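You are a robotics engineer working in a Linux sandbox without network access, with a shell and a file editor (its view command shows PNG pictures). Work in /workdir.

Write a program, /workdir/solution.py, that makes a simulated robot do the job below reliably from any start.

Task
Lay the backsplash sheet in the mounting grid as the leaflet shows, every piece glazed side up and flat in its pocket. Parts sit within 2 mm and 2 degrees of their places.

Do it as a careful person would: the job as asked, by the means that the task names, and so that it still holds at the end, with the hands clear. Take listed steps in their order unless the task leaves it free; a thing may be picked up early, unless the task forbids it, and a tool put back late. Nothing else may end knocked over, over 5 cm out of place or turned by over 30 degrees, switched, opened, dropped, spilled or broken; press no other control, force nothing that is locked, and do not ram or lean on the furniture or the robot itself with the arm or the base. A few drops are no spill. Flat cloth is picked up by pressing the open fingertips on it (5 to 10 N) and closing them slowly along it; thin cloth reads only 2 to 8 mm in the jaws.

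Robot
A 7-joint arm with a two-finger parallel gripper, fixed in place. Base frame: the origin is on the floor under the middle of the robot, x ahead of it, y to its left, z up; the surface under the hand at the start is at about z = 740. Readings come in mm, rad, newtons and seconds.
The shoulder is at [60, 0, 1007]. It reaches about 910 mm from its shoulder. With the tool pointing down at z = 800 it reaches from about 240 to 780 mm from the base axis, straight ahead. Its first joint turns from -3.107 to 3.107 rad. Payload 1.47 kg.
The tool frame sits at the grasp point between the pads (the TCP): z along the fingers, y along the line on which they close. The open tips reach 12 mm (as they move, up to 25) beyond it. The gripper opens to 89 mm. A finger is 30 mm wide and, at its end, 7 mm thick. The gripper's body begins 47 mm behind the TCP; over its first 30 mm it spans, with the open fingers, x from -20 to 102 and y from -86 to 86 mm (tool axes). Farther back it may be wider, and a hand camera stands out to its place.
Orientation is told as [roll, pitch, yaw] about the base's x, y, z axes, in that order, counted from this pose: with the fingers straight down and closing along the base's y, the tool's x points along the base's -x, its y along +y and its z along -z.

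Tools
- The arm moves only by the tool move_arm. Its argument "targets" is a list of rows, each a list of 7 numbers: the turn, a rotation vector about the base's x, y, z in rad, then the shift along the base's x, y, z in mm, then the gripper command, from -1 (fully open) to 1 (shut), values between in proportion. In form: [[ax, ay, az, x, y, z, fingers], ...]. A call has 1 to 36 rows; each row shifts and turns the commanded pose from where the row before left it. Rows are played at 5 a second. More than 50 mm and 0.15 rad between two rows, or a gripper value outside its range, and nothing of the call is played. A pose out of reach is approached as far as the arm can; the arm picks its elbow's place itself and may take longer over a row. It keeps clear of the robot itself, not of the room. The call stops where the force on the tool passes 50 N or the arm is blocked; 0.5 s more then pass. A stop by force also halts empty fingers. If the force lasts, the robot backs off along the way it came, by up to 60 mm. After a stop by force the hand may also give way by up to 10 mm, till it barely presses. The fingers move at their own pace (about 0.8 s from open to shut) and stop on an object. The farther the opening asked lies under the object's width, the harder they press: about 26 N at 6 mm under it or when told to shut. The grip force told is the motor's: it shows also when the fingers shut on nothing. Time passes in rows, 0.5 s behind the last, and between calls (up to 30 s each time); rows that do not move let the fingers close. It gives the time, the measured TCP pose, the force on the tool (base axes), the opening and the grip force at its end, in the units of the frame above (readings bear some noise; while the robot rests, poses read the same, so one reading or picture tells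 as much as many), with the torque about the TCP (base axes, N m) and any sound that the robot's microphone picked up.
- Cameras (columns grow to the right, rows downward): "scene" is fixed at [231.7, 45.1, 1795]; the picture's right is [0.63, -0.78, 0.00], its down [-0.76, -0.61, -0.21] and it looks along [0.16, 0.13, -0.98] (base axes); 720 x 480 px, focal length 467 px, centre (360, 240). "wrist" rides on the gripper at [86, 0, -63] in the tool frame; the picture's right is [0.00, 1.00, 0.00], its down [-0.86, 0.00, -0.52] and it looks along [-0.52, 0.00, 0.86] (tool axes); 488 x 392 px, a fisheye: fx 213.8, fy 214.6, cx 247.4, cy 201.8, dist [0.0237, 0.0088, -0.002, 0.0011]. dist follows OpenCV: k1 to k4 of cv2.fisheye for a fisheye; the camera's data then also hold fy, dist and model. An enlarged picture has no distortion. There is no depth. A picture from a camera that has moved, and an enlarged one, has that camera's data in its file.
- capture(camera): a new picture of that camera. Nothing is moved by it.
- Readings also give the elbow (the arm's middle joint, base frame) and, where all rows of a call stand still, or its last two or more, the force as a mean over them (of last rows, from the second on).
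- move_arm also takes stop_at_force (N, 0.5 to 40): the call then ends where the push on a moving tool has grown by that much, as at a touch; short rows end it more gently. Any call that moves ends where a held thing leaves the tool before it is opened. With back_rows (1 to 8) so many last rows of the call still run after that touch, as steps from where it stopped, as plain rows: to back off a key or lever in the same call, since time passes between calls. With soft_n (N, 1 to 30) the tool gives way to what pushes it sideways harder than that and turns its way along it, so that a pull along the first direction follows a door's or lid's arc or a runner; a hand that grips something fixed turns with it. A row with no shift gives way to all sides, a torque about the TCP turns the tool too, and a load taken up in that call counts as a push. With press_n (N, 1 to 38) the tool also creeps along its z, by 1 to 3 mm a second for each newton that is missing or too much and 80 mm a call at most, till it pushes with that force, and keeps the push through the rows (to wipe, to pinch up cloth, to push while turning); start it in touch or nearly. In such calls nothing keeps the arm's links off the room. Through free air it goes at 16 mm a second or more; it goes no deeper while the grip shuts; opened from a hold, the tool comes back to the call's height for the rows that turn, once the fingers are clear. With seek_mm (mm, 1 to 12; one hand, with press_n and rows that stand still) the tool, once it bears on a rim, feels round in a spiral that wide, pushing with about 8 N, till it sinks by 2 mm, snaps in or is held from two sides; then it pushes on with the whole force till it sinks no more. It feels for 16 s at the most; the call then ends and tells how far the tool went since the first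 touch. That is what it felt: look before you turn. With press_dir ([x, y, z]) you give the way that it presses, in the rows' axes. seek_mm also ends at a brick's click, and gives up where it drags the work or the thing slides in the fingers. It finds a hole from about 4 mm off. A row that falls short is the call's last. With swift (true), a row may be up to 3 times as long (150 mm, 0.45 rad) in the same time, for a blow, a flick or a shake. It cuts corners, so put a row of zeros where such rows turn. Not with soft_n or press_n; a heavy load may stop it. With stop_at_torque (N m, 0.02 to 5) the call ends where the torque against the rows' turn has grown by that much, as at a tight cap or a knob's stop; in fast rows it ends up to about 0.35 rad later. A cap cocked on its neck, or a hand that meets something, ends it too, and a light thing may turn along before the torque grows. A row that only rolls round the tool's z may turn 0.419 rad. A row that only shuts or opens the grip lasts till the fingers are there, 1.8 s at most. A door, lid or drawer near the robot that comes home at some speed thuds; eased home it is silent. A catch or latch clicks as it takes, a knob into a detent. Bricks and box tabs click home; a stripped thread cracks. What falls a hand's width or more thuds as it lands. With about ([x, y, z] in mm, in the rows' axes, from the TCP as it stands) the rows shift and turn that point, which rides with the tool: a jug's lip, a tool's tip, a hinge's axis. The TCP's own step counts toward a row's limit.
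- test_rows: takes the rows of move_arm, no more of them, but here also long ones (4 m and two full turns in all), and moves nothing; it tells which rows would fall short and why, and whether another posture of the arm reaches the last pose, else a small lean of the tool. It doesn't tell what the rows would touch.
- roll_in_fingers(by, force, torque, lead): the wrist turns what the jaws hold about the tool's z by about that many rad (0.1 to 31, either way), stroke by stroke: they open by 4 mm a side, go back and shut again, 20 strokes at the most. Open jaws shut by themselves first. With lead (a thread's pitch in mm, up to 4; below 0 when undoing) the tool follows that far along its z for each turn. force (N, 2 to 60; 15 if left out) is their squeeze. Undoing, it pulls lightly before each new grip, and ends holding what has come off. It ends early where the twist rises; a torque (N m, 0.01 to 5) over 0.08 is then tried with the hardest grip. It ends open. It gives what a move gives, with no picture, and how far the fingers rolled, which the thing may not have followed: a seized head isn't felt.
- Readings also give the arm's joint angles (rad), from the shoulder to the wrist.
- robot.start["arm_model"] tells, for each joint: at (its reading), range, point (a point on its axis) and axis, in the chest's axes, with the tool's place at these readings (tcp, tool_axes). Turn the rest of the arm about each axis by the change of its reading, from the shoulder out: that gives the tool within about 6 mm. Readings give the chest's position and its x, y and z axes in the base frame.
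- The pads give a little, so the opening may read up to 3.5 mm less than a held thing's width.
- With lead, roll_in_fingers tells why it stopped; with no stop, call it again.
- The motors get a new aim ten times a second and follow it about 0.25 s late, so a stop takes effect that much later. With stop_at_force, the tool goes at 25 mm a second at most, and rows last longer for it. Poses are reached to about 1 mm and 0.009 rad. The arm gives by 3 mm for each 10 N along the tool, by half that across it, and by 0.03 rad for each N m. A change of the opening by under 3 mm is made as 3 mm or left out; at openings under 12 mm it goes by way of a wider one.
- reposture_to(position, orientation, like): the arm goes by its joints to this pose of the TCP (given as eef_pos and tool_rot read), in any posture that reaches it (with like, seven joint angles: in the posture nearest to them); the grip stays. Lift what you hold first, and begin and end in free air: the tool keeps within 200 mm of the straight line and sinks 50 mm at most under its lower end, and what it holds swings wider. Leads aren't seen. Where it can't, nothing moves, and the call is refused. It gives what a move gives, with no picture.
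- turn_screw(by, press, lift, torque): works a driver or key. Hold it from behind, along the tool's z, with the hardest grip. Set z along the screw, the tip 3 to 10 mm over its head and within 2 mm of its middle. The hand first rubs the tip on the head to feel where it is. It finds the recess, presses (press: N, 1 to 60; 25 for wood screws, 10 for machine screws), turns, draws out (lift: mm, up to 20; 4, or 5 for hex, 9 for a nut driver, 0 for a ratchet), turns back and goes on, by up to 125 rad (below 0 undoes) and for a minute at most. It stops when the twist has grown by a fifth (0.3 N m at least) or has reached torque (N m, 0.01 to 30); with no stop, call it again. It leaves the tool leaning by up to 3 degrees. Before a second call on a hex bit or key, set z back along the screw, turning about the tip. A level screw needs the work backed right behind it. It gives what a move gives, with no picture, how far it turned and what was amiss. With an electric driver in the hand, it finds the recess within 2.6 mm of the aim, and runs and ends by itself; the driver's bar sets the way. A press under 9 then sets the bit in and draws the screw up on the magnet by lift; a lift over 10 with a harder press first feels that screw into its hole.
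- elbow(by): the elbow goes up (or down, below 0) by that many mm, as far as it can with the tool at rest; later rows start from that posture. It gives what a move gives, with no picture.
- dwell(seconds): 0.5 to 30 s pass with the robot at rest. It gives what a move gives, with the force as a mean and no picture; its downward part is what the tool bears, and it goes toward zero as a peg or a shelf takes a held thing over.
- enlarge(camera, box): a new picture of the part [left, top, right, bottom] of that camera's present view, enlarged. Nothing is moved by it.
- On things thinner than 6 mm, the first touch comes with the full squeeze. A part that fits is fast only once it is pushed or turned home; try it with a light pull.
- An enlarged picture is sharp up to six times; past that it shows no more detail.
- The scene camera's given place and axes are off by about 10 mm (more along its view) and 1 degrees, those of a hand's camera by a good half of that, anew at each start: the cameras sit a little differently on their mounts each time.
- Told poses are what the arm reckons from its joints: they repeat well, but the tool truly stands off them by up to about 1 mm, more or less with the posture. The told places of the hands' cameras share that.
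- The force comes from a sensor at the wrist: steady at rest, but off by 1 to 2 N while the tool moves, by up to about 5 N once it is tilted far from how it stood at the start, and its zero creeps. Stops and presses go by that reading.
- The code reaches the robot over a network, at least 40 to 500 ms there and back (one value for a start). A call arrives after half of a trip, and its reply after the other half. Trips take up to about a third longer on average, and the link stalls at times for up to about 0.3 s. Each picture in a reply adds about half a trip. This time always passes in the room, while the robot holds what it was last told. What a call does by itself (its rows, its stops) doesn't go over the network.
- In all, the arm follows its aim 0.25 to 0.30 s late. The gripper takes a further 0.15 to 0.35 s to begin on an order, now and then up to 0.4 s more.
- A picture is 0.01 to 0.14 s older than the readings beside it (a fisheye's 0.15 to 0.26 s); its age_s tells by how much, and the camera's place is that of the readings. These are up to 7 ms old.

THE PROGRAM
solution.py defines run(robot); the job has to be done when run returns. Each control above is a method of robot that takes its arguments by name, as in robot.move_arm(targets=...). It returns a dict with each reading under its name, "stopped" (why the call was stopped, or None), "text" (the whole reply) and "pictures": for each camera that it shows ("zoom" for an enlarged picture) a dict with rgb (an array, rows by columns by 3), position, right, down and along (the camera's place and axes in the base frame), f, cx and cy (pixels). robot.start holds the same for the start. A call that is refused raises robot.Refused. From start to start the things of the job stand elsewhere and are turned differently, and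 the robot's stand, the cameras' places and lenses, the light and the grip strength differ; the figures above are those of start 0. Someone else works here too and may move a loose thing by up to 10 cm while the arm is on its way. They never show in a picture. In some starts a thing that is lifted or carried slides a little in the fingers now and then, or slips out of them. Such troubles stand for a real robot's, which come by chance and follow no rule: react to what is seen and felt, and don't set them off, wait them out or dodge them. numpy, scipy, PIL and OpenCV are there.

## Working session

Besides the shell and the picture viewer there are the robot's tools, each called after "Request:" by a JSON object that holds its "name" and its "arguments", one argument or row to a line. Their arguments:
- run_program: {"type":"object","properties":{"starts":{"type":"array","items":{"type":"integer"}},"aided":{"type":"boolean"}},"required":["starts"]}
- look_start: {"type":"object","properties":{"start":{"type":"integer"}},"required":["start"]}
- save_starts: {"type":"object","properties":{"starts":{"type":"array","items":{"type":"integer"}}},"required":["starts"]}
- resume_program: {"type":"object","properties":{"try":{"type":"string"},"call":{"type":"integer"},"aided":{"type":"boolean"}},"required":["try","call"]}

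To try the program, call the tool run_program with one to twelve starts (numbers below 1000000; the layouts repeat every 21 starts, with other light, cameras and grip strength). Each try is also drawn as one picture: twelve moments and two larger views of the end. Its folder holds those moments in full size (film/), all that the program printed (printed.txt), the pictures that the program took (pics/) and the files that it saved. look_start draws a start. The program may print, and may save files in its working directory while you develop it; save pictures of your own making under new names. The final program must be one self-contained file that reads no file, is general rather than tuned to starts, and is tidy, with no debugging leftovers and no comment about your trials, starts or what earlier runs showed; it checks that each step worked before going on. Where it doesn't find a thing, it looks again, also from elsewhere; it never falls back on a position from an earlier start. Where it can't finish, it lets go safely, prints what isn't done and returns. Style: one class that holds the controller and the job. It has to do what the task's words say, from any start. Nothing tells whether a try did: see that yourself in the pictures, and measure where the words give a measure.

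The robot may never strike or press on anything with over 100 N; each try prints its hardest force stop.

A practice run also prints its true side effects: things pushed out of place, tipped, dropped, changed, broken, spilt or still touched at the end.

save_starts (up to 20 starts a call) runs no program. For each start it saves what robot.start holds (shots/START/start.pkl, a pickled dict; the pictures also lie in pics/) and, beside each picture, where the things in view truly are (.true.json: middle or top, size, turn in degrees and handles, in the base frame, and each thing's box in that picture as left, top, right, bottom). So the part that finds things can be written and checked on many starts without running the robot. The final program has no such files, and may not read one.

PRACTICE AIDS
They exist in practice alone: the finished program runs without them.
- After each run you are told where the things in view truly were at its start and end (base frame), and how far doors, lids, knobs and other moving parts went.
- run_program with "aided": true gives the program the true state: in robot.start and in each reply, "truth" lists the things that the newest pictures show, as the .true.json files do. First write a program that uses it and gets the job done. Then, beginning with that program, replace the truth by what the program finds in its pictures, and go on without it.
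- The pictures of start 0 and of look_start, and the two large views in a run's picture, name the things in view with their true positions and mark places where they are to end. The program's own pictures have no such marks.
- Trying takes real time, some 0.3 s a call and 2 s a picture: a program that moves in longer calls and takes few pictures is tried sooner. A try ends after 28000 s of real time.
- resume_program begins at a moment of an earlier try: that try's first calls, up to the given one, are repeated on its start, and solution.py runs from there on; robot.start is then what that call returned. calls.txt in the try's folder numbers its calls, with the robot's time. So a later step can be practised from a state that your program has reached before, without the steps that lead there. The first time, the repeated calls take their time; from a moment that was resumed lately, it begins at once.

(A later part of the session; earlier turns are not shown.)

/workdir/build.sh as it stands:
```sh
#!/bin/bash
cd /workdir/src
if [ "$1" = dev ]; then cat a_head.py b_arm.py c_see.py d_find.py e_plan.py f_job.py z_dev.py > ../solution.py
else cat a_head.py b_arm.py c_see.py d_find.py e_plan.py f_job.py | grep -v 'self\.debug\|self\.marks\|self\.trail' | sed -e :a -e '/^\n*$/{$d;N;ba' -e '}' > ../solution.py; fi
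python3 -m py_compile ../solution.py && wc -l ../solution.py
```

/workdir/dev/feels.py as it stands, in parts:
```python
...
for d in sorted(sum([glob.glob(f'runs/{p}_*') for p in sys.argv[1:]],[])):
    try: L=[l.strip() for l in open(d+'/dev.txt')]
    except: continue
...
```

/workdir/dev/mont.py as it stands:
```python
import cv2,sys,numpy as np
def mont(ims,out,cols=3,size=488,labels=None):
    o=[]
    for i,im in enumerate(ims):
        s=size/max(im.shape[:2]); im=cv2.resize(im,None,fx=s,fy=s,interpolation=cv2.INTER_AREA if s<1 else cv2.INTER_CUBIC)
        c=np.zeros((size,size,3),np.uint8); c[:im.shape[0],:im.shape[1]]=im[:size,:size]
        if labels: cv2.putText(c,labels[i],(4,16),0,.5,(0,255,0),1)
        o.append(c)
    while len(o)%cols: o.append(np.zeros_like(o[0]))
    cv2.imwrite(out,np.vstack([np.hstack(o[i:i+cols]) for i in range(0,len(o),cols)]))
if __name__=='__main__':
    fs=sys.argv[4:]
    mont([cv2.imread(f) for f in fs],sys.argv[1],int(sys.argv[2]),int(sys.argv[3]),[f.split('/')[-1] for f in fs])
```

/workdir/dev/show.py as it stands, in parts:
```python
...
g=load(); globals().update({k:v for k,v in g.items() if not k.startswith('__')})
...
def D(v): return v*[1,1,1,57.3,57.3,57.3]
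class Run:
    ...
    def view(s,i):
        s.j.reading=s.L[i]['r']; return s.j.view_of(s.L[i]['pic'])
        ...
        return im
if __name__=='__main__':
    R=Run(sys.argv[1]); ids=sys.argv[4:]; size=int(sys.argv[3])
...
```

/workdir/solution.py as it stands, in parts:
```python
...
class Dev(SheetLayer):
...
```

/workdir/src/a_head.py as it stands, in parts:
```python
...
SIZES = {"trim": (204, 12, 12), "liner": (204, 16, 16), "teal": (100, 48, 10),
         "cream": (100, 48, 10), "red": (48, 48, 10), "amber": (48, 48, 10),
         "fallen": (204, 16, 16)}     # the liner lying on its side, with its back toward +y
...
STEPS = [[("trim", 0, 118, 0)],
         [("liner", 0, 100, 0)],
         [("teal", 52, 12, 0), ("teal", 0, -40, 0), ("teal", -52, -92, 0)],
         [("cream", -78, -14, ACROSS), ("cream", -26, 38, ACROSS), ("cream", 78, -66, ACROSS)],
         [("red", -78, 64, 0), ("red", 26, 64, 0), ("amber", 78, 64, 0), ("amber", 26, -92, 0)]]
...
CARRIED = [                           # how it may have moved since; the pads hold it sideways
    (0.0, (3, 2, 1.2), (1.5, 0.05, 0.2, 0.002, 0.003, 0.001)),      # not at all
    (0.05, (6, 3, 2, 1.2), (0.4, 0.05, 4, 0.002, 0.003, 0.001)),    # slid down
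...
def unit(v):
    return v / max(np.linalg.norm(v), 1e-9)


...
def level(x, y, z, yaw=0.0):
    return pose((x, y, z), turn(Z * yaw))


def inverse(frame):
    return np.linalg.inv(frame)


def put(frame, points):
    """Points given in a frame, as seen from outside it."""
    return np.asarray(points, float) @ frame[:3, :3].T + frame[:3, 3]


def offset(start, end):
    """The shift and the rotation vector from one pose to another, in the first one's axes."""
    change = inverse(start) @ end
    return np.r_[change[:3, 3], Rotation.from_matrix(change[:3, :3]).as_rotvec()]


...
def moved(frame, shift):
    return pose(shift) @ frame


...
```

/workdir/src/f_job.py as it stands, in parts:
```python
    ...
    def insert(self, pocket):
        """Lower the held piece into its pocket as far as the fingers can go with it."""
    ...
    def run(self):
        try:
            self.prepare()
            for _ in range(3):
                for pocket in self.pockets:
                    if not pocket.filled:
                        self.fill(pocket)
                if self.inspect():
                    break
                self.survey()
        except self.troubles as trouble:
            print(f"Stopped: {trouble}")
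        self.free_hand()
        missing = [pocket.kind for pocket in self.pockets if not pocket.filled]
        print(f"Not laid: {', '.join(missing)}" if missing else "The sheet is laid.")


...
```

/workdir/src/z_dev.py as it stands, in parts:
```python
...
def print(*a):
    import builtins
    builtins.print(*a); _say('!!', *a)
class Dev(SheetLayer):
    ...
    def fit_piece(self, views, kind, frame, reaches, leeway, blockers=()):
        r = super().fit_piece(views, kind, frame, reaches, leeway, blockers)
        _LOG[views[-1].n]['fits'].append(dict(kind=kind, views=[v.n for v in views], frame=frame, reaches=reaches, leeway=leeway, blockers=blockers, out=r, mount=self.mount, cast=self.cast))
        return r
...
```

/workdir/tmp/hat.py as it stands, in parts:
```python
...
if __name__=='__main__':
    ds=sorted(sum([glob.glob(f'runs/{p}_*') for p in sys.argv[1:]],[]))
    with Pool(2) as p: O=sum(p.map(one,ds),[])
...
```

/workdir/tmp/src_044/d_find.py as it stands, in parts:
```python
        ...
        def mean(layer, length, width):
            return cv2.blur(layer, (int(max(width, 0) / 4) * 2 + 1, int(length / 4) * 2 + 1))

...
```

```bash
cd /workdir && ls runs/046_start20/film | head -5; cat > dev/landed.py <<'E'
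import glob,sys
sys.path.insert(0,'dev')
from show import *
from multiprocessing import Pool
P=[(k,level(x,y,SIZES[k][2]/2,a)) for s in STEPS for k,x,y,a in s]
def one(d):
    try: R=Run(d[5:])
    except Exception as e: return []
    if 'sheet is laid' not in open(d+'/dev.txt').read(): return []
    j=R.j; fin=max(i for i,e in enumerate(R.L) if e['fits'] and e['fits'][-1]['kind']=='grid')
    v=R.view(fin); G=R.L[fin]['fits'][-1]['out'][0]; j.mount=R.L[fin]['fits'][-1]['mount']; out=[]
    hov={}
    for i,e in enumerate(R.L):
        F=[f for f in e['fits'] if f['kind']!='grid']
        if len(F)==3 and tuple(F[0]['reaches'])==(3,2,1.2):
            c=put(inverse(G),F[0]['frame'][:3,3]); n=min(range(12),key=lambda n:np.linalg.norm((P[n][1][:3,3]-c)[:2]))
            j.reading=e['r']; hov[n]=(j.hand,i)
    for n,(k,pl) in enumerate(P):
        if n not in hov: continue
        T,q=j.fit_piece([v],k,G@pl,(3,2,1.5),(2,2,1e-3,1e-5,1e-5,.03))
        H=hov[n][0]; ax=unit(H[:3,0]*(1,1,0)); dlt=(T-G@pl)[:3,3]
        out.append((k,dlt@ax,dlt@H[:3,1],*(dlt@G[:3,:2]),*np.round(ax@G[:3,:2]),q))
    return out
if __name__=='__main__':
    ds=sorted(sum([glob.glob(f'runs/{p}_*') for p in sys.argv[1:]],[]))
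    with Pool(2) as p: O=sum(p.map(one,ds),[])
    for k in SIZES:
        a=np.array([o[1:] for o in O if o[0]==k and o[-1]>.7])
        if not len(a): continue
        print(k,len(a),'tool x,y mean',a[:,:2].mean(0),'sd',a[:,:2].std(0))
        for f in sorted(set(map(tuple,a[:,4:6]+0))):
            b=a[(a[:,4:6]==f).all(1)]; print('    facing',np.array(f),len(b),'tool',b[:,:2].mean(0),'grid',b[:,2:4].mean(0),'sd',b[:,:2].std(0))
E
python3 dev/landed.py 035 040 041 046; grep -h "^ *feel" runs/04[016]*/dev.txt | awk '{n++; if($2>1.4) b++} END{print n,b}'; grep -c "^ *push\|^ *drag" runs/04[016]*/dev.txt | tr '\n' ' '
```

```text
00_0s.png
01_28s.png
02_62s.png
03_88s.png
04_112s.png
trim 23 tool x,y mean [-0.13 -0.01] sd [0.51 0.27]
    facing [-1.  0.] 15 tool [0.16 0.11] grid [-0.16  0.11] sd [0.25 0.23]
    facing [1. 0.] 8 tool [-0.67 -0.24] grid [-0.67  0.24] sd [0.41 0.17]
liner 28 tool x,y mean [0.26 0.3 ] sd [0.7  2.25]
    facing [-1.  0.] 20 tool [0.54 1.56] grid [-0.54  1.56] sd [0.54 1.02]
    facing [1. 0.] 8 tool [-0.43 -2.87] grid [-0.44  2.87] sd [0.57 1.03]
teal 82 tool x,y mean [ 0.51 -0.2 ] sd [0.65 0.55]
    facing [-1.  0.] 58 tool [ 0.64 -0.36] grid [-0.64 -0.36] sd [0.7  0.54]
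    facing [1. 0.] 24 tool [0.19 0.18] grid [ 0.2  -0.18] sd [0.31 0.37]
cream 84 tool x,y mean [-0.04 -0.05] sd [0.35 0.67]
    facing [0. 1.] 84 tool [-0.04 -0.05] grid [-0.05 -0.04] sd [0.35 0.67]
red 55 tool x,y mean [ 0.47 -0.51] sd [0.36 0.53]
    facing [0. 1.] 55 tool [ 0.47 -0.51] grid [-0.51  0.47] sd [0.36 0.53]
amber 56 tool x,y mean [ 0.17 -0.31] sd [0.56 0.57]
    facing [0. 1.] 56 tool [ 0.17 -0.31] grid [-0.31  0.17] sd [0.56 0.57]
264 11
runs/040_start42/dev.txt:0 runs/040_start46/dev.txt:6 runs/040_start54/dev.txt:1 runs/040_start55/dev.txt:0 runs/040_start56/dev.txt:2 runs/040_start57/dev.txt:1 runs/040_start58/dev.txt:0 runs/040_start60/dev.txt:0 runs/040_start61/dev.txt:3 runs/040_start63/dev.txt:0 runs/041_start55/dev.txt:1 runs/041_start58/dev.txt:1 runs/041_start64/dev.txt:3 runs/041_start65/dev.txt:3 runs/041_start66/dev.txt:2 runs/041_start67/dev.txt:2 runs/041_start68/dev.txt:3 runs/041_start69/dev.txt:2 runs/041_start70/dev.txt:1 runs/041_start71/dev.txt:2 runs/046_start20/dev.txt:2 
```

```bash
cd /workdir && sed -i 's/    (0.0, (3, 2, 1.2), (1.5, 0.05, 0.2, 0.002, 0.003, 0.001)),      # not at all/    (0.0, (3, 2, 1.2), (0.7, 0.05, 0.2, 0.002, 0.003, 0.001)),      # not at all/' src/a_head.py && cat > dev/barsoff.sh <<'E'
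#!/bin/bash
# barsoff.sh OFFSET : dev build that lays only the bars and misplaces each once sideways
cd /workdir; ./build.sh dev; cat >> solution.py <<P

_line_up = Dev.line_up
_done = set()
def _off(self, pocket):
    goal = _line_up(self, pocket)
    if goal is not None and pocket.kind not in _done:
        goal = moved(goal, self.grid[:3, 1] * $1)
    return goal
Dev.line_up = _off
_let_go = Dev.let_go
def _lg(self):
    _done.add(self.held.kind); return _let_go(self)
Dev.let_go = _lg
_init = Dev.__init__
def _in(self, robot):
    _init(self, robot); self.pockets = self.pockets[:2]
Dev.__init__ = _in
P
E
chmod +x dev/barsoff.sh; dev/barsoff.sh -2.5
```

```text
1772 ../solution.py
```

Request:
{"name": "run_program", "arguments": {
  "starts": [20,79,66],
  "aided": true
}}

```text
start 20: the program ran to its end; ended at 233 s after 150 calls; force stops 0; side effects: none; picture: runs/047_start20/film.png
truly, at the start (base frame, mm): tile mounting grid middle [348.0, 436.0, 748.0], turned -45.0 degrees; herringbone tile middle [132.0, 476.0, 757.0], turned -154.0 degrees; herringbone tile middle [97.0, 555.0, 757.0], turned 48.0 degrees; herringbone tile middle [9.0, 625.0, 757.0], turned 161.0 degrees; herringbone tile middle [290.0, 635.0, 757.0], turned -148.0 degrees; herringbone tile middle [435.0, 261.0, 757.0], turned 45.0 degrees; herringbone tile middle [500.0, 212.0, 757.0], turned -123.0 degrees; accent tile middle [217.0, 714.0, 754.0], turned 143.0 degrees; accent tile middle [498.0, 353.0, 757.0], turned 141.0 degrees; accent tile middle [578.0, 299.0, 757.0], turned 170.0 degrees; accent tile middle [110.0, 750.0, 757.0], turned 68.0 degrees; pencil liner middle [571.0, 195.0, 760.0], turned 45.0 degrees; brass edge trim middle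 [654.0, 209.0, 758.0], turned 58.0 degrees; trim board middle [530.0, 236.0, 746.0], turned -45.0 degrees
truly, at the end (base frame, mm): tile mounting grid middle [348.0, 436.0, 748.0], turned -45.0 degrees; herringbone tile middle [132.0, 476.0, 757.0], turned -154.0 degrees; herringbone tile middle [97.0, 555.0, 757.0], turned 48.0 degrees; herringbone tile middle [9.0, 625.0, 757.0], turned 161.0 degrees; herringbone tile middle [290.0, 635.0, 757.0], turned -148.0 degrees; herringbone tile middle [435.0, 261.0, 757.0], turned 45.0 degrees; herringbone tile middle [500.0, 212.0, 757.0], turned -123.0 degrees; accent tile middle [217.0, 714.0, 754.0], turned 143.0 degrees; accent tile middle [498.0, 353.0, 757.0], turned 141.0 degrees; accent tile middle [578.0, 299.0, 757.0], turned 170.0 degrees; accent tile middle [110.0, 750.0, 757.0], turned 68.0 degrees; pencil liner middle [418.0, 507.0, 760.0], turned 135.0 degrees; brass edge trim middle [431.0, 520.0, 758.0], turned 135.0 degrees; tile board middle [141.0, 604.0, 746.0], turned -42.0 degrees; trim board middle [530.0, 236.0, 746.0], turned -45.0 degrees; backsplash leaflet middle [626.0, 619.0, 873.0], turned -41.0 degrees
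The sheet is laid.

start 79: the program ran to its end; ended at 384 s after 189 calls; force stops 0; side effects: none; picture: runs/047_start79/film.png
truly, at the start (base frame, mm): tile mounting grid middle [488.0, 449.0, 748.0], turned -45.0 degrees; herringbone tile middle [276.0, 514.0, 757.0], turned 42.0 degrees; herringbone tile middle [245.0, 597.0, 757.0], turned -131.0 degrees; herringbone tile middle [106.0, 606.0, 755.0], turned -45.0 degrees; herringbone tile middle [414.0, 621.0, 757.0], turned 26.0 degrees; herringbone tile middle [556.0, 276.0, 757.0], turned 49.0 degrees; herringbone tile middle [633.0, 205.0, 757.0], turned 45.0 degrees; accent tile middle [175.0, 661.0, 757.0], turned 64.0 degrees; accent tile middle [660.0, 345.0, 757.0], turned 45.0 degrees; accent tile middle [716.0, 288.0, 757.0], turned 45.0 degrees; accent tile middle [269.0, 765.0, 757.0], turned 121.0 degrees; pencil liner middle [713.0, 195.0, 760.0], turned 45.0 degrees; brass edge trim middle [745.0, 163.0, 758.0], turned 45.0 degrees; trim board middle [672.0, 236.0, 746.0], turned -45.0 degrees
truly, at the end (base frame, mm): tile mounting grid middle [487.0, 449.0, 748.0], turned -45.0 degrees; herringbone tile middle [276.0, 514.0, 757.0], turned 42.0 degrees; herringbone tile middle [245.0, 597.0, 757.0], turned -131.0 degrees; herringbone tile middle [106.0, 606.0, 755.0], turned -45.0 degrees; herringbone tile middle [414.0, 621.0, 757.0], turned 26.0 degrees; herringbone tile middle [556.0, 276.0, 757.0], turned 49.0 degrees; herringbone tile middle [633.0, 205.0, 757.0], turned 45.0 degrees; accent tile middle [175.0, 661.0, 757.0], turned 64.0 degrees; accent tile middle [660.0, 345.0, 757.0], turned 45.0 degrees; accent tile middle [716.0, 288.0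, 757.0], turned 45.0 degrees; accent tile middle [269.0, 765.0, 757.0], turned 121.0 degrees; pencil liner middle [559.0, 520.0, 760.0], turned 135.0 degrees; brass edge trim middle [571.0, 533.0, 758.0], turned 135.0 degrees; tile board middle [272.0, 618.0, 746.0], turned -48.0 degrees; trim board middle [672.0, 236.0, 746.0], turned -45.0 degrees; backsplash leaflet middle [616.0, 728.0, 873.0], turned -45.0 degrees
Looking again: the trim piece didn't go into its pocket
The sheet is laid.

start 66: the program ran to its end; ended at 160 s after 109 calls; force stops 0; side effects: none; picture: runs/047_start66/film.png
truly, at the start (base frame, mm): tile mounting grid middle [491.0, 18.0, 748.0], turned -85.0 degrees; herringbone tile middle [439.0, 209.0, 757.0], turned -1.0 degrees; herringbone tile middle [412.0, 288.0, 757.0], turned 158.0 degrees; herringbone tile middle [390.0, 419.0, 756.0], turned -71.0 degrees; herringbone tile middle [571.0, 207.0, 757.0], turned -1.0 degrees; herringbone tile middle [442.0, -173.0, 757.0], turned 0.0 degrees; herringbone tile middle [597.0, -157.0, 757.0], turned 173.0 degrees; accent tile middle [574.0, 287.0, 757.0], turned -1.0 degrees; accent tile middle [630.0, -265.0, 753.0], turned -93.0 degrees; accent tile middle [560.0, -253.0, 757.0], turned 0.0 degrees; accent tile middle [535.0, 356.0, 757.0], turned -79.0 degrees; pencil liner middle [492.0, -316.0, 760.0], turned 0.0 degrees; brass edge trim middle [509.0, -394.0, 753.0], turned -8.0 degrees; tile board middle [506.0, 288.0, 746.0], turned -91.0 degrees; backsplash leaflet middle [771.0, 47.0, 873.0], turned -91.0 degrees
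truly, at the end (base frame, mm): tile mounting grid middle [491.0, 18.0, 748.0], turned -85.0 degrees; herringbone tile middle [439.0, 209.0, 757.0], turned -1.0 degrees; herringbone tile middle [412.0, 288.0, 757.0], turned 158.0 degrees; herringbone tile middle [390.0, 419.0, 756.0], turned -71.0 degrees; herringbone tile middle [571.0, 207.0, 757.0], turned -1.0 degrees; herringbone tile middle [442.0, -173.0, 757.0], turned 0.0 degrees; herringbone tile middle [597.0, -157.0, 757.0], turned 173.0 degrees; accent tile middle [574.0, 287.0, 757.0], turned -1.0 degrees; accent tile middle [630.0, -265.0, 753.0], turned -93.0 degrees; accent tile middle [560.0, -253.0, 757.0], turned 0.0 degrees; accent tile middle [535.0, 356.0, 757.0], turned -79.0 degrees; pencil liner middle [591.0, 26.0, 760.0], turned -85.0 degrees; brass edge trim middle [609.0, 28.0, 758.0], turned -85.0 degrees; trim board middle [492.0, -258.0, 746.0], turned -90.0 degrees; tile board middle [506.0, 288.0, 746.0], turned -91.0 degrees; backsplash leaflet middle [771.0, 47.0, 873.0], turned -91.0 degrees
The sheet is laid.
```

```bash
cd /workdir && for d in runs/047_*; do echo == $d; grep -v "track_grid\|locate\|shows_back\|spot_grid\| cal \|find_pieces\|check_hold" $d/dev.txt | cut -c1-170; done
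```

```text
== runs/047_start20
   match_readings [-0.16 -0.52  0.  ] [ 86.09   0.08 -62.96] #11
   learn_bench 739.74 #11
   settle True  [ 0.9  -0.49  0.04  0.11 -0.   -0.04]
   pick [ 0.    0.   20.92] pitch 0.00 open 12.00 17.00 [-1.2   0.69 20.88] #16
   settle True [-0.68 -1.84  0.35] [-0.26  0.28 -0.35] [-0.26 -0.42 -0.25] [ 0.73  0.   -0.35] [ 0.4   0.28 -0.05  0.06 -0.11 -0.15]
   insert [ 0.48  0.77 -4.75  0.01  0.01 -0.15] False 3.69 try 0 #19
   feel 3.70 #19
   settle True  [-0.42  0.39  0.3   0.   -0.11  0.17]
   push [-4.76  4.73  0.  ] [ 0.34 -0.7  20.1 ] #21
   feel 3.60 #21
   settle True  [ 0.11  0.09 -0.2   0.    0.   -0.26]
   push [ 5.23  5.27 -0.  ] [-1.29 -1.85 19.9 ] #23
   settle True  [-0.42  0.42  0.19 -0.04 -0.32 -0.37]
   push [-5.34 -5.37  0.  ] [ 0.57  0.42 20.22] #23
   feel -0.30 #23
   confirm True 1.00 #24
   fill ===== trim t 142.60 [ 0.82  0.17 -0.08  0.24] #24
   settle True  [0.01 0.32 0.37 0.17 0.   0.25]
   pick [ 0.    0.   21.99] pitch 0.00 open 15.90 16.90 [-0.27  0.72 21.58] #29
   settle True [ 0.71 -0.52  0.01] [0.57 0.33 0.01] [-0.42  0.05 -0.19] [-0.    0.23 -0.01  0.11  0.05 -0.02]
   insert [ 0.1   0.16 -7.95  0.17  0.05 -0.02] False 7.95 try 0 #32
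   feel 3.70 #32
   settle True  [-0.07 -0.25 -0.4  -0.12 -0.52 -0.28]
   push [-4.76  4.74  0.  ] [ 0.54 -1.21 20.6 ] #34
   feel 4.10 #34
   settle True  [ 0.61  0.15 -0.    0.29  0.29 -0.31]
   push [ 5.23  5.27 -0.  ] [-1.39 -1.54 20.  ] #36
   settle True  [ 0.15  0.38 -0.1   0.29  0.29 -0.31]
   push [-6.95 -7.01  0.  ] [-0.27 -0.86 19.8 ] #36
   feel -0.20 #36
   confirm True 0.85 #37
   fill ===== liner t 228.30 [ 0.83  0.17 -0.07  0.24] #37
   inspect True #38
!! The sheet is laid.
== runs/047_start66
   match_readings [0.49 0.44 0.  ] [ 86.18  -0.01 -62.74] #11
   learn_bench 739.94 #11
   settle True  [-1.11 -0.38  0.12 -0.23  0.12 -0.02]
   pick [ 0.    0.   26.92] pitch 0.00 open 13.30 22.60 [ 0.75  0.05 27.06] #16
   settle True [ 0.26 -0.29 -1.01] [ 0.03  0.31  0.41 -0.12  0.01  0.16]
   insert [ 0.17 -0.08 -0.29 -0.12 -0.22  0.16] True -2.57 try 0 #19
   feel 0.00 #19
   confirm True 0.88 #20
   fill ===== trim t 85.50 [ 0.41 -0.35  0.16  1.47] #20
   settle True [ 0.06 -1.39  0.47] [ 0.26  0.09  0.03 -0.11  0.23 -0.04]
   pick [ 0.    0.   21.99] pitch 0.00 open 16.00 20.10 [-0.36 -0.45 22.02] #25
   settle True [-0.71  0.46  0.88] [-0.99  0.34 -0.32] [ 0.46 -0.14 -0.42] [-0.39  0.39 -0.22] [-0.58  0.43 -0.39 -0.18  0.36  0.15]
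   insert [-0.42  0.24 -7.89 -0.18  0.36  0.15] False 7.51 try 0 #28
   feel 4.00 #28
   settle True [0.68 1.23 0.6 ] [-0.62  0.48  0.1   0.12  0.4  -0.13]
   push [ 7.39  0.63 -0.  ] [-2.17 -0.47 20.4 ] #30
   settle True [1.3  0.37 0.75] [-0.06 -0.04  0.72] [ 0.09 -0.13  0.27  0.01  0.01  0.36]
   push [-9.9  -0.85  0.  ] [-0.62  0.19 20.08] #30
   feel 0.20 #30
   confirm True 0.80 #31
   fill ===== liner t 156.00 [ 0.35 -0.31  0.02 -0.06] #31
   inspect True #32
!! The sheet is laid.
== runs/047_start79
   match_readings [-0.47  0.    0.  ] [ 86.21   0.08 -62.94] #11
   learn_bench 740.44 #11
   settle True  [-0.34  0.26 -0.31 -0.17  0.11  0.11]
   pick [ 0.    0.   20.92] pitch 0.00 open 11.80 20.70 [ 0.8  -0.33 20.46] #16
   settle True [-0.3   0.45 -0.09] [ 0.16  0.11  0.24  0.1   0.33 -0.  ]
   insert [ 0.17  0.53 -5.38  0.1   0.33 -0.  ] False 5.30 try 0 #19
   feel 2.59 #19
   settle True [ 0.92 -0.57 -0.9 ] [-0.08 -0.14 -0.3  -0.29 -0.11 -0.19]
   push [5.3  5.19 0.  ] [-1.36 -1.15 20.7 ] #21
   settle True  [-1.34  0.97  0.   -0.12 -0.28 -0.07]
   push [-5.34 -5.24 -0.  ] [ 0.46 -0.39 19.31] #21
   feel 2.81 #21
   settle True  [-0.62 -0.2   0.2   0.29  0.06 -0.07]
   push [5.29 5.2  0.  ] [-0.87 -1.3  19.9 ] #23
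   settle True  [-1.77  0.06  0.13 -0.05 -0.1  -0.01]
   push [-5.33 -5.24 -0.  ] [ 0.47  0.73 19.31] #23
   feel 3.19 #23
   confirm False None #24
!! Looking again: the trim piece didn't go into its pocket
   feel 3.10 #30
   settle True  [-0.69  0.34 -0.1   0.    0.29 -0.16]
   push [5.29 5.2  0.  ] [-0.94 -1.73 19.7 ] #32
   settle True  [-1.15  0.15 -0.02  0.03 -0.05  0.07]
   push [-5.33 -5.24 -0.  ] [ 1.19  0.91 20.21] #32
   feel 2.21 #32
   settle True  [-0.67  0.45  0.5   0.11 -0.11 -0.03]
   push [5.3 5.2 0. ] [-0.66 -1.99 19.3 ] #34
   settle True  [-0.94  0.87  0.08  0.06  0.01 -0.09]
   push [-5.34 -5.24 -0.  ] [ 1.27  0.16 19.41] #34
   feel -0.29 #34
   confirm True 1.00 #35
   fill ===== trim t 295.70 [ 0.59  0.43 -0.4  -1.43] #35
   settle True  [-0.62  0.67  0.18  0.17 -0.   -0.04]
   pick [ 0.    0.   21.99] pitch 0.00 open 15.90 21.00 [ 0.75 -0.07 22.21] #40
   settle True [-0.05  0.57 -0.25] [ 0.13  0.07 -0.36  0.29 -0.04 -0.15]
   insert [ 0.28 -0.07 -7.11  0.29 -0.04 -0.15] False 7.36 try 0 #43
   feel 3.70 #43
   settle True  [-0.1   0.26  0.3  -0.11  0.11 -0.08]
   push [5.28 5.21 0.  ] [-1.27 -1.46 20.3 ] #45
   settle True  [-0.06  0.13 -0.33 -0.26 -0.05 -0.09]
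   push [-7.06 -6.95 -0.  ] [ 0.34  0.55 19.7 ] #45
   feel -0.04 #45
   confirm True 0.84 #46
   fill ===== liner t 377.30 [ 0.67  0.19 -0.12  0.1 ] #46
   inspect True #47
!! The sheet is laid.
```

```bash
cd /workdir && ls runs | tail -4 && python3 dev/show.py 047_start79 3 600 18 20 22 24 31 33 && python3 - <<'E'
import sys
sys.path.insert(0,'/workdir/dev')
from show import *
for n in ('047_start79','047_start20','047_start66'):
  R=Run(n)
  for i,e in enumerate(R.L):
    for f in e['fits']:
        if f['kind']!='grid' and tuple(f.get('leeway',()))[:3]==(4,4,3):
            G=[g for g in R.L[i+1]['fits'] if g['kind']=='grid']
            if not G: continue
            pl=G[0]['out'][0]@level(0,118 if f['kind']=='trim' else 100,SIZES[f['kind']][2]/2)
            print(n,i,f['kind'],D(offset(pl,f['out'][0])),'%.2f'%f['out'][1])
E
```

```text
046_start20
047_start20
047_start66
047_start79
047_start79 20 trim [  0.8    0.57   2.4  -11.11   1.29   0.53] 1.00
047_start79 22 trim [ 0.43 -0.4   3.53 -6.95  1.93  0.03] 0.84
047_start79 31 trim [ 0.8  -0.54  3.45 -5.12  1.87  0.14] 0.84
047_start79 33 trim [ 0.04  0.68 -0.66 -0.41  0.12  0.01] 1.00
047_start79 44 liner [0.55 3.96 3.36 1.33 0.84 0.22] 1.00
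047_start20 20 trim [ 1.05  0.04  5.25 -1.72  0.8  -0.85] 0.57
047_start20 22 trim [ -0.2    0.51   1.16 -14.09   0.35   0.23] 1.00
047_start20 33 liner [ 1.11  4.17  4.52 -5.68  0.65  0.2 ] 1.00
047_start20 35 liner [ 0.06  4.47  0.75 -3.18  0.8   0.08] 0.92
047_start66 29 liner [-0.39 -1.76  4.06 -1.64 -0.1   0.03] 0.67
```

View /workdir/tmp/m.png

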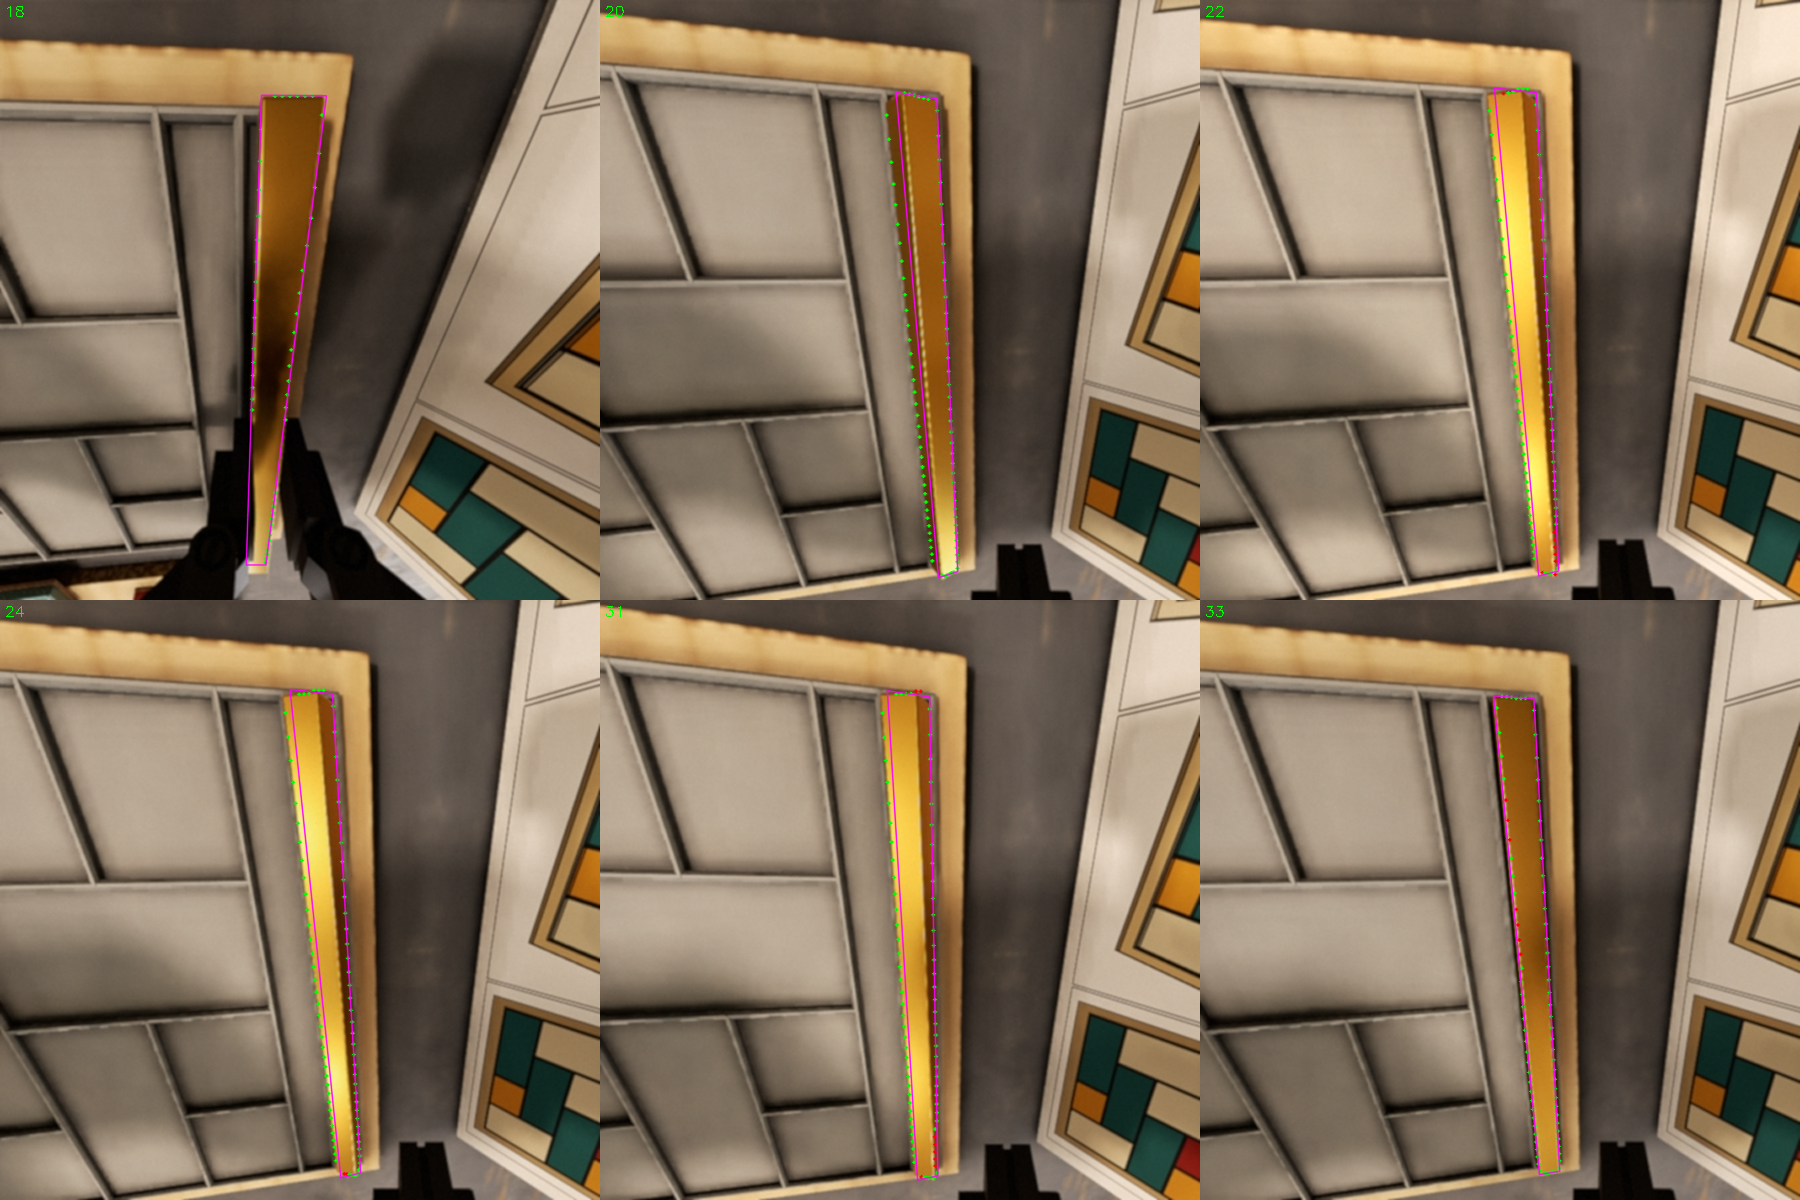

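```bash
cd /workdir; ls; cat build.sh; wc -l src/*; diff -r tmp/src_044 src | head -300
```

```text
__pycache__
build.sh
dev
pics
runs
shots
solution.py
src
start0
tmp
#!/bin/bash
cd /workdir/src
if [ "$1" = dev ]; then cat a_head.py b_arm.py c_see.py d_find.py e_plan.py f_job.py z_dev.py > ../solution.py
else cat a_head.py b_arm.py c_see.py d_find.py e_plan.py f_job.py | grep -v 'self\.debug\|self\.marks\|self\.trail' | sed -e :a -e '/^\n*$/{$d;N;ba' -e '}' > ../solution.py; fi
python3 -m py_compile ../solution.py && wc -l ../solution.py
  133 src/a_head.py
  261 src/b_arm.py
  254 src/c_see.py
  209 src/d_find.py
  248 src/e_plan.py
  593 src/f_job.py
   74 src/z_dev.py
 1772 total
diff -r tmp/src_044/a_head.py src/a_head.py
47,50c47,52
< HOLDS = [                             # how a held piece may have moved: handicap, reaches, leeway
<     (0.0, (3, 2, 1.2), (1.5, 0.5, 0.2, 0.002, 0.003, 0.006)),       # not at all
<     (0.05, (6, 3, 2, 1.2), (0.4, 0.5, 4, 0.002, 0.003, 0.006)),     # slid down
<     (0.17, (10, 5, 2, 1.2), (2, 0.5, 4, 0.002, 0.1, 0.006))]        # slid and tipped
---
> GRASPED = [                           # how a piece may sit in the jaws: handicap, reaches, leeway
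>     (0.0, (3, 2, 1.2), (1.5, 0.5, 0.2, 0.002, 0.003, 0.006))]
> CARRIED = [                           # how it may have moved since; the pads hold it sideways
>     (0.0, (3, 2, 1.2), (0.7, 0.05, 0.2, 0.002, 0.003, 0.001)),      # not at all
>     (0.05, (6, 3, 2, 1.2), (0.4, 0.05, 4, 0.002, 0.003, 0.001)),    # slid down
>     (0.17, (10, 5, 2, 1.2), (2, 0.05, 4, 0.002, 0.1, 0.001))]       # slid and tipped
diff -r tmp/src_044/b_arm.py src/b_arm.py
7a8
>         self.bias = np.zeros(3)                     # of the tool's readings against the camera's
18c19
<         self.centres = [0.0]                        # where between the jaws held pieces were seen
---
>         self.centres = []                           # where between the jaws held pieces were seen
33c34
<         return pose(self.reading["eef_pos"], axes @ TOOL_DOWN)
---
>         return pose(self.reading["eef_pos"] - self.bias, axes @ TOOL_DOWN)
diff -r tmp/src_044/e_plan.py src/e_plan.py
228a229,248
>     def plan_side_pushes(self, kind, place):
>         """Poses from and to which the shut fingers push each long side of a bar, low down.
> 
>         A bar that has rolled off a rib leans away from it, so a higher push has to go farther.
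>         """
>         (_, width, height), pushes = SIZES[kind], []
>         for out in (-Y, Y):
>             side, way = put(place, out * width / 2), place[:3, :3] @ out
>             end = self.plan_press(place, out * (width / 2 + 15), 8 * way, quarters=(0, 2))
>             if end is None:
>                 continue
>             end = moved(end, way * ((side - self.shut_tips(end)) @ way).max())
>             fingers = put(end, self.finger_points(0))
>             room = self.headroom(fingers, self.grid_boxes() + self.laid_boxes(), 8.0)
>             end = moved(end, Z * (1.2 - room))
>             contact = min(self.shut_tips(end), key=lambda tip: tip @ way)[2] - self.grid[2, 3]
>             if contact < height:
>                 pushes.append((moved(end, 7 * way), moved(end, -0.35 * (contact - RIB_HEIGHT) * way)))
>         return pushes
> 
diff -r tmp/src_044/f_job.py src/f_job.py
36a37,45
>     def match_readings(self, views):
>         """Make the tool's readings agree with the camera's, from pictures that face all ways."""
>         gaps = np.array([offset(view.hand, view.told @ inverse(self.camera)) for view in views])
>         slopes = np.vstack([np.c_[view.hand[:2, :3].T, np.eye(3)] for view in views])
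>         change = np.linalg.lstsq(slopes, gaps[:, :3].ravel(), rcond=None)[0]
>         self.bias = self.bias - np.r_[change[:2], 0]
>         self.camera = pose(change[2:], turn(gaps[:, 3:].mean(0))) @ self.camera
>         self.debug = self.bias, self.camera[:3, 3]
> 
66a76
>         self.match_readings(views)
270c280,282
<         self.check_hold(HOLDS[:1])
---
>         self.check_hold(GRASPED)
>         self.centres.append(piece.in_hand[1, 3])
>         piece.in_hand[1, 3] = np.median(self.centres)
277c289
<         return moved(result, (in_hand[0, 3], np.median(self.centres), in_hand[2, 3]))
---
>         return moved(result, (in_hand[0, 3], np.median(self.centres or [0]), in_hand[2, 3]))
279c291
<     def check_hold(self, holds=HOLDS):
---
>     def check_hold(self, holds):
284,285c296,298
<         before = self.hand @ piece.in_hand
<         view = self.close_up(self.outline(piece.kind, before, 14))
---
>         view = self.close_up(self.outline(piece.kind, self.hand @ piece.in_hand, 14))
>         hand = view.told @ inverse(self.camera)     # steadier than the tool's own reading
>         before = hand @ piece.in_hand
297,298c310
<                 best, piece.in_hand = score, inverse(self.hand) @ frame
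<         self.centres.append(piece.in_hand[1, 3])
---
>                 best, piece.in_hand = score, inverse(hand) @ frame
338c350
<                 self.check_hold()
---
>                 self.check_hold(CARRIED)
431,432c443,445
<         if push:
<             self.push(*push)
---
>         if push or kind in BARS:
>             for start, end in [push] if push else self.plan_side_pushes(kind, place):
>                 self.push(start, end)
diff -r tmp/src_044/z_dev.py src/z_dev.py
49a50
> _wrap('match_readings', lambda s, a, r: s.debug)
```

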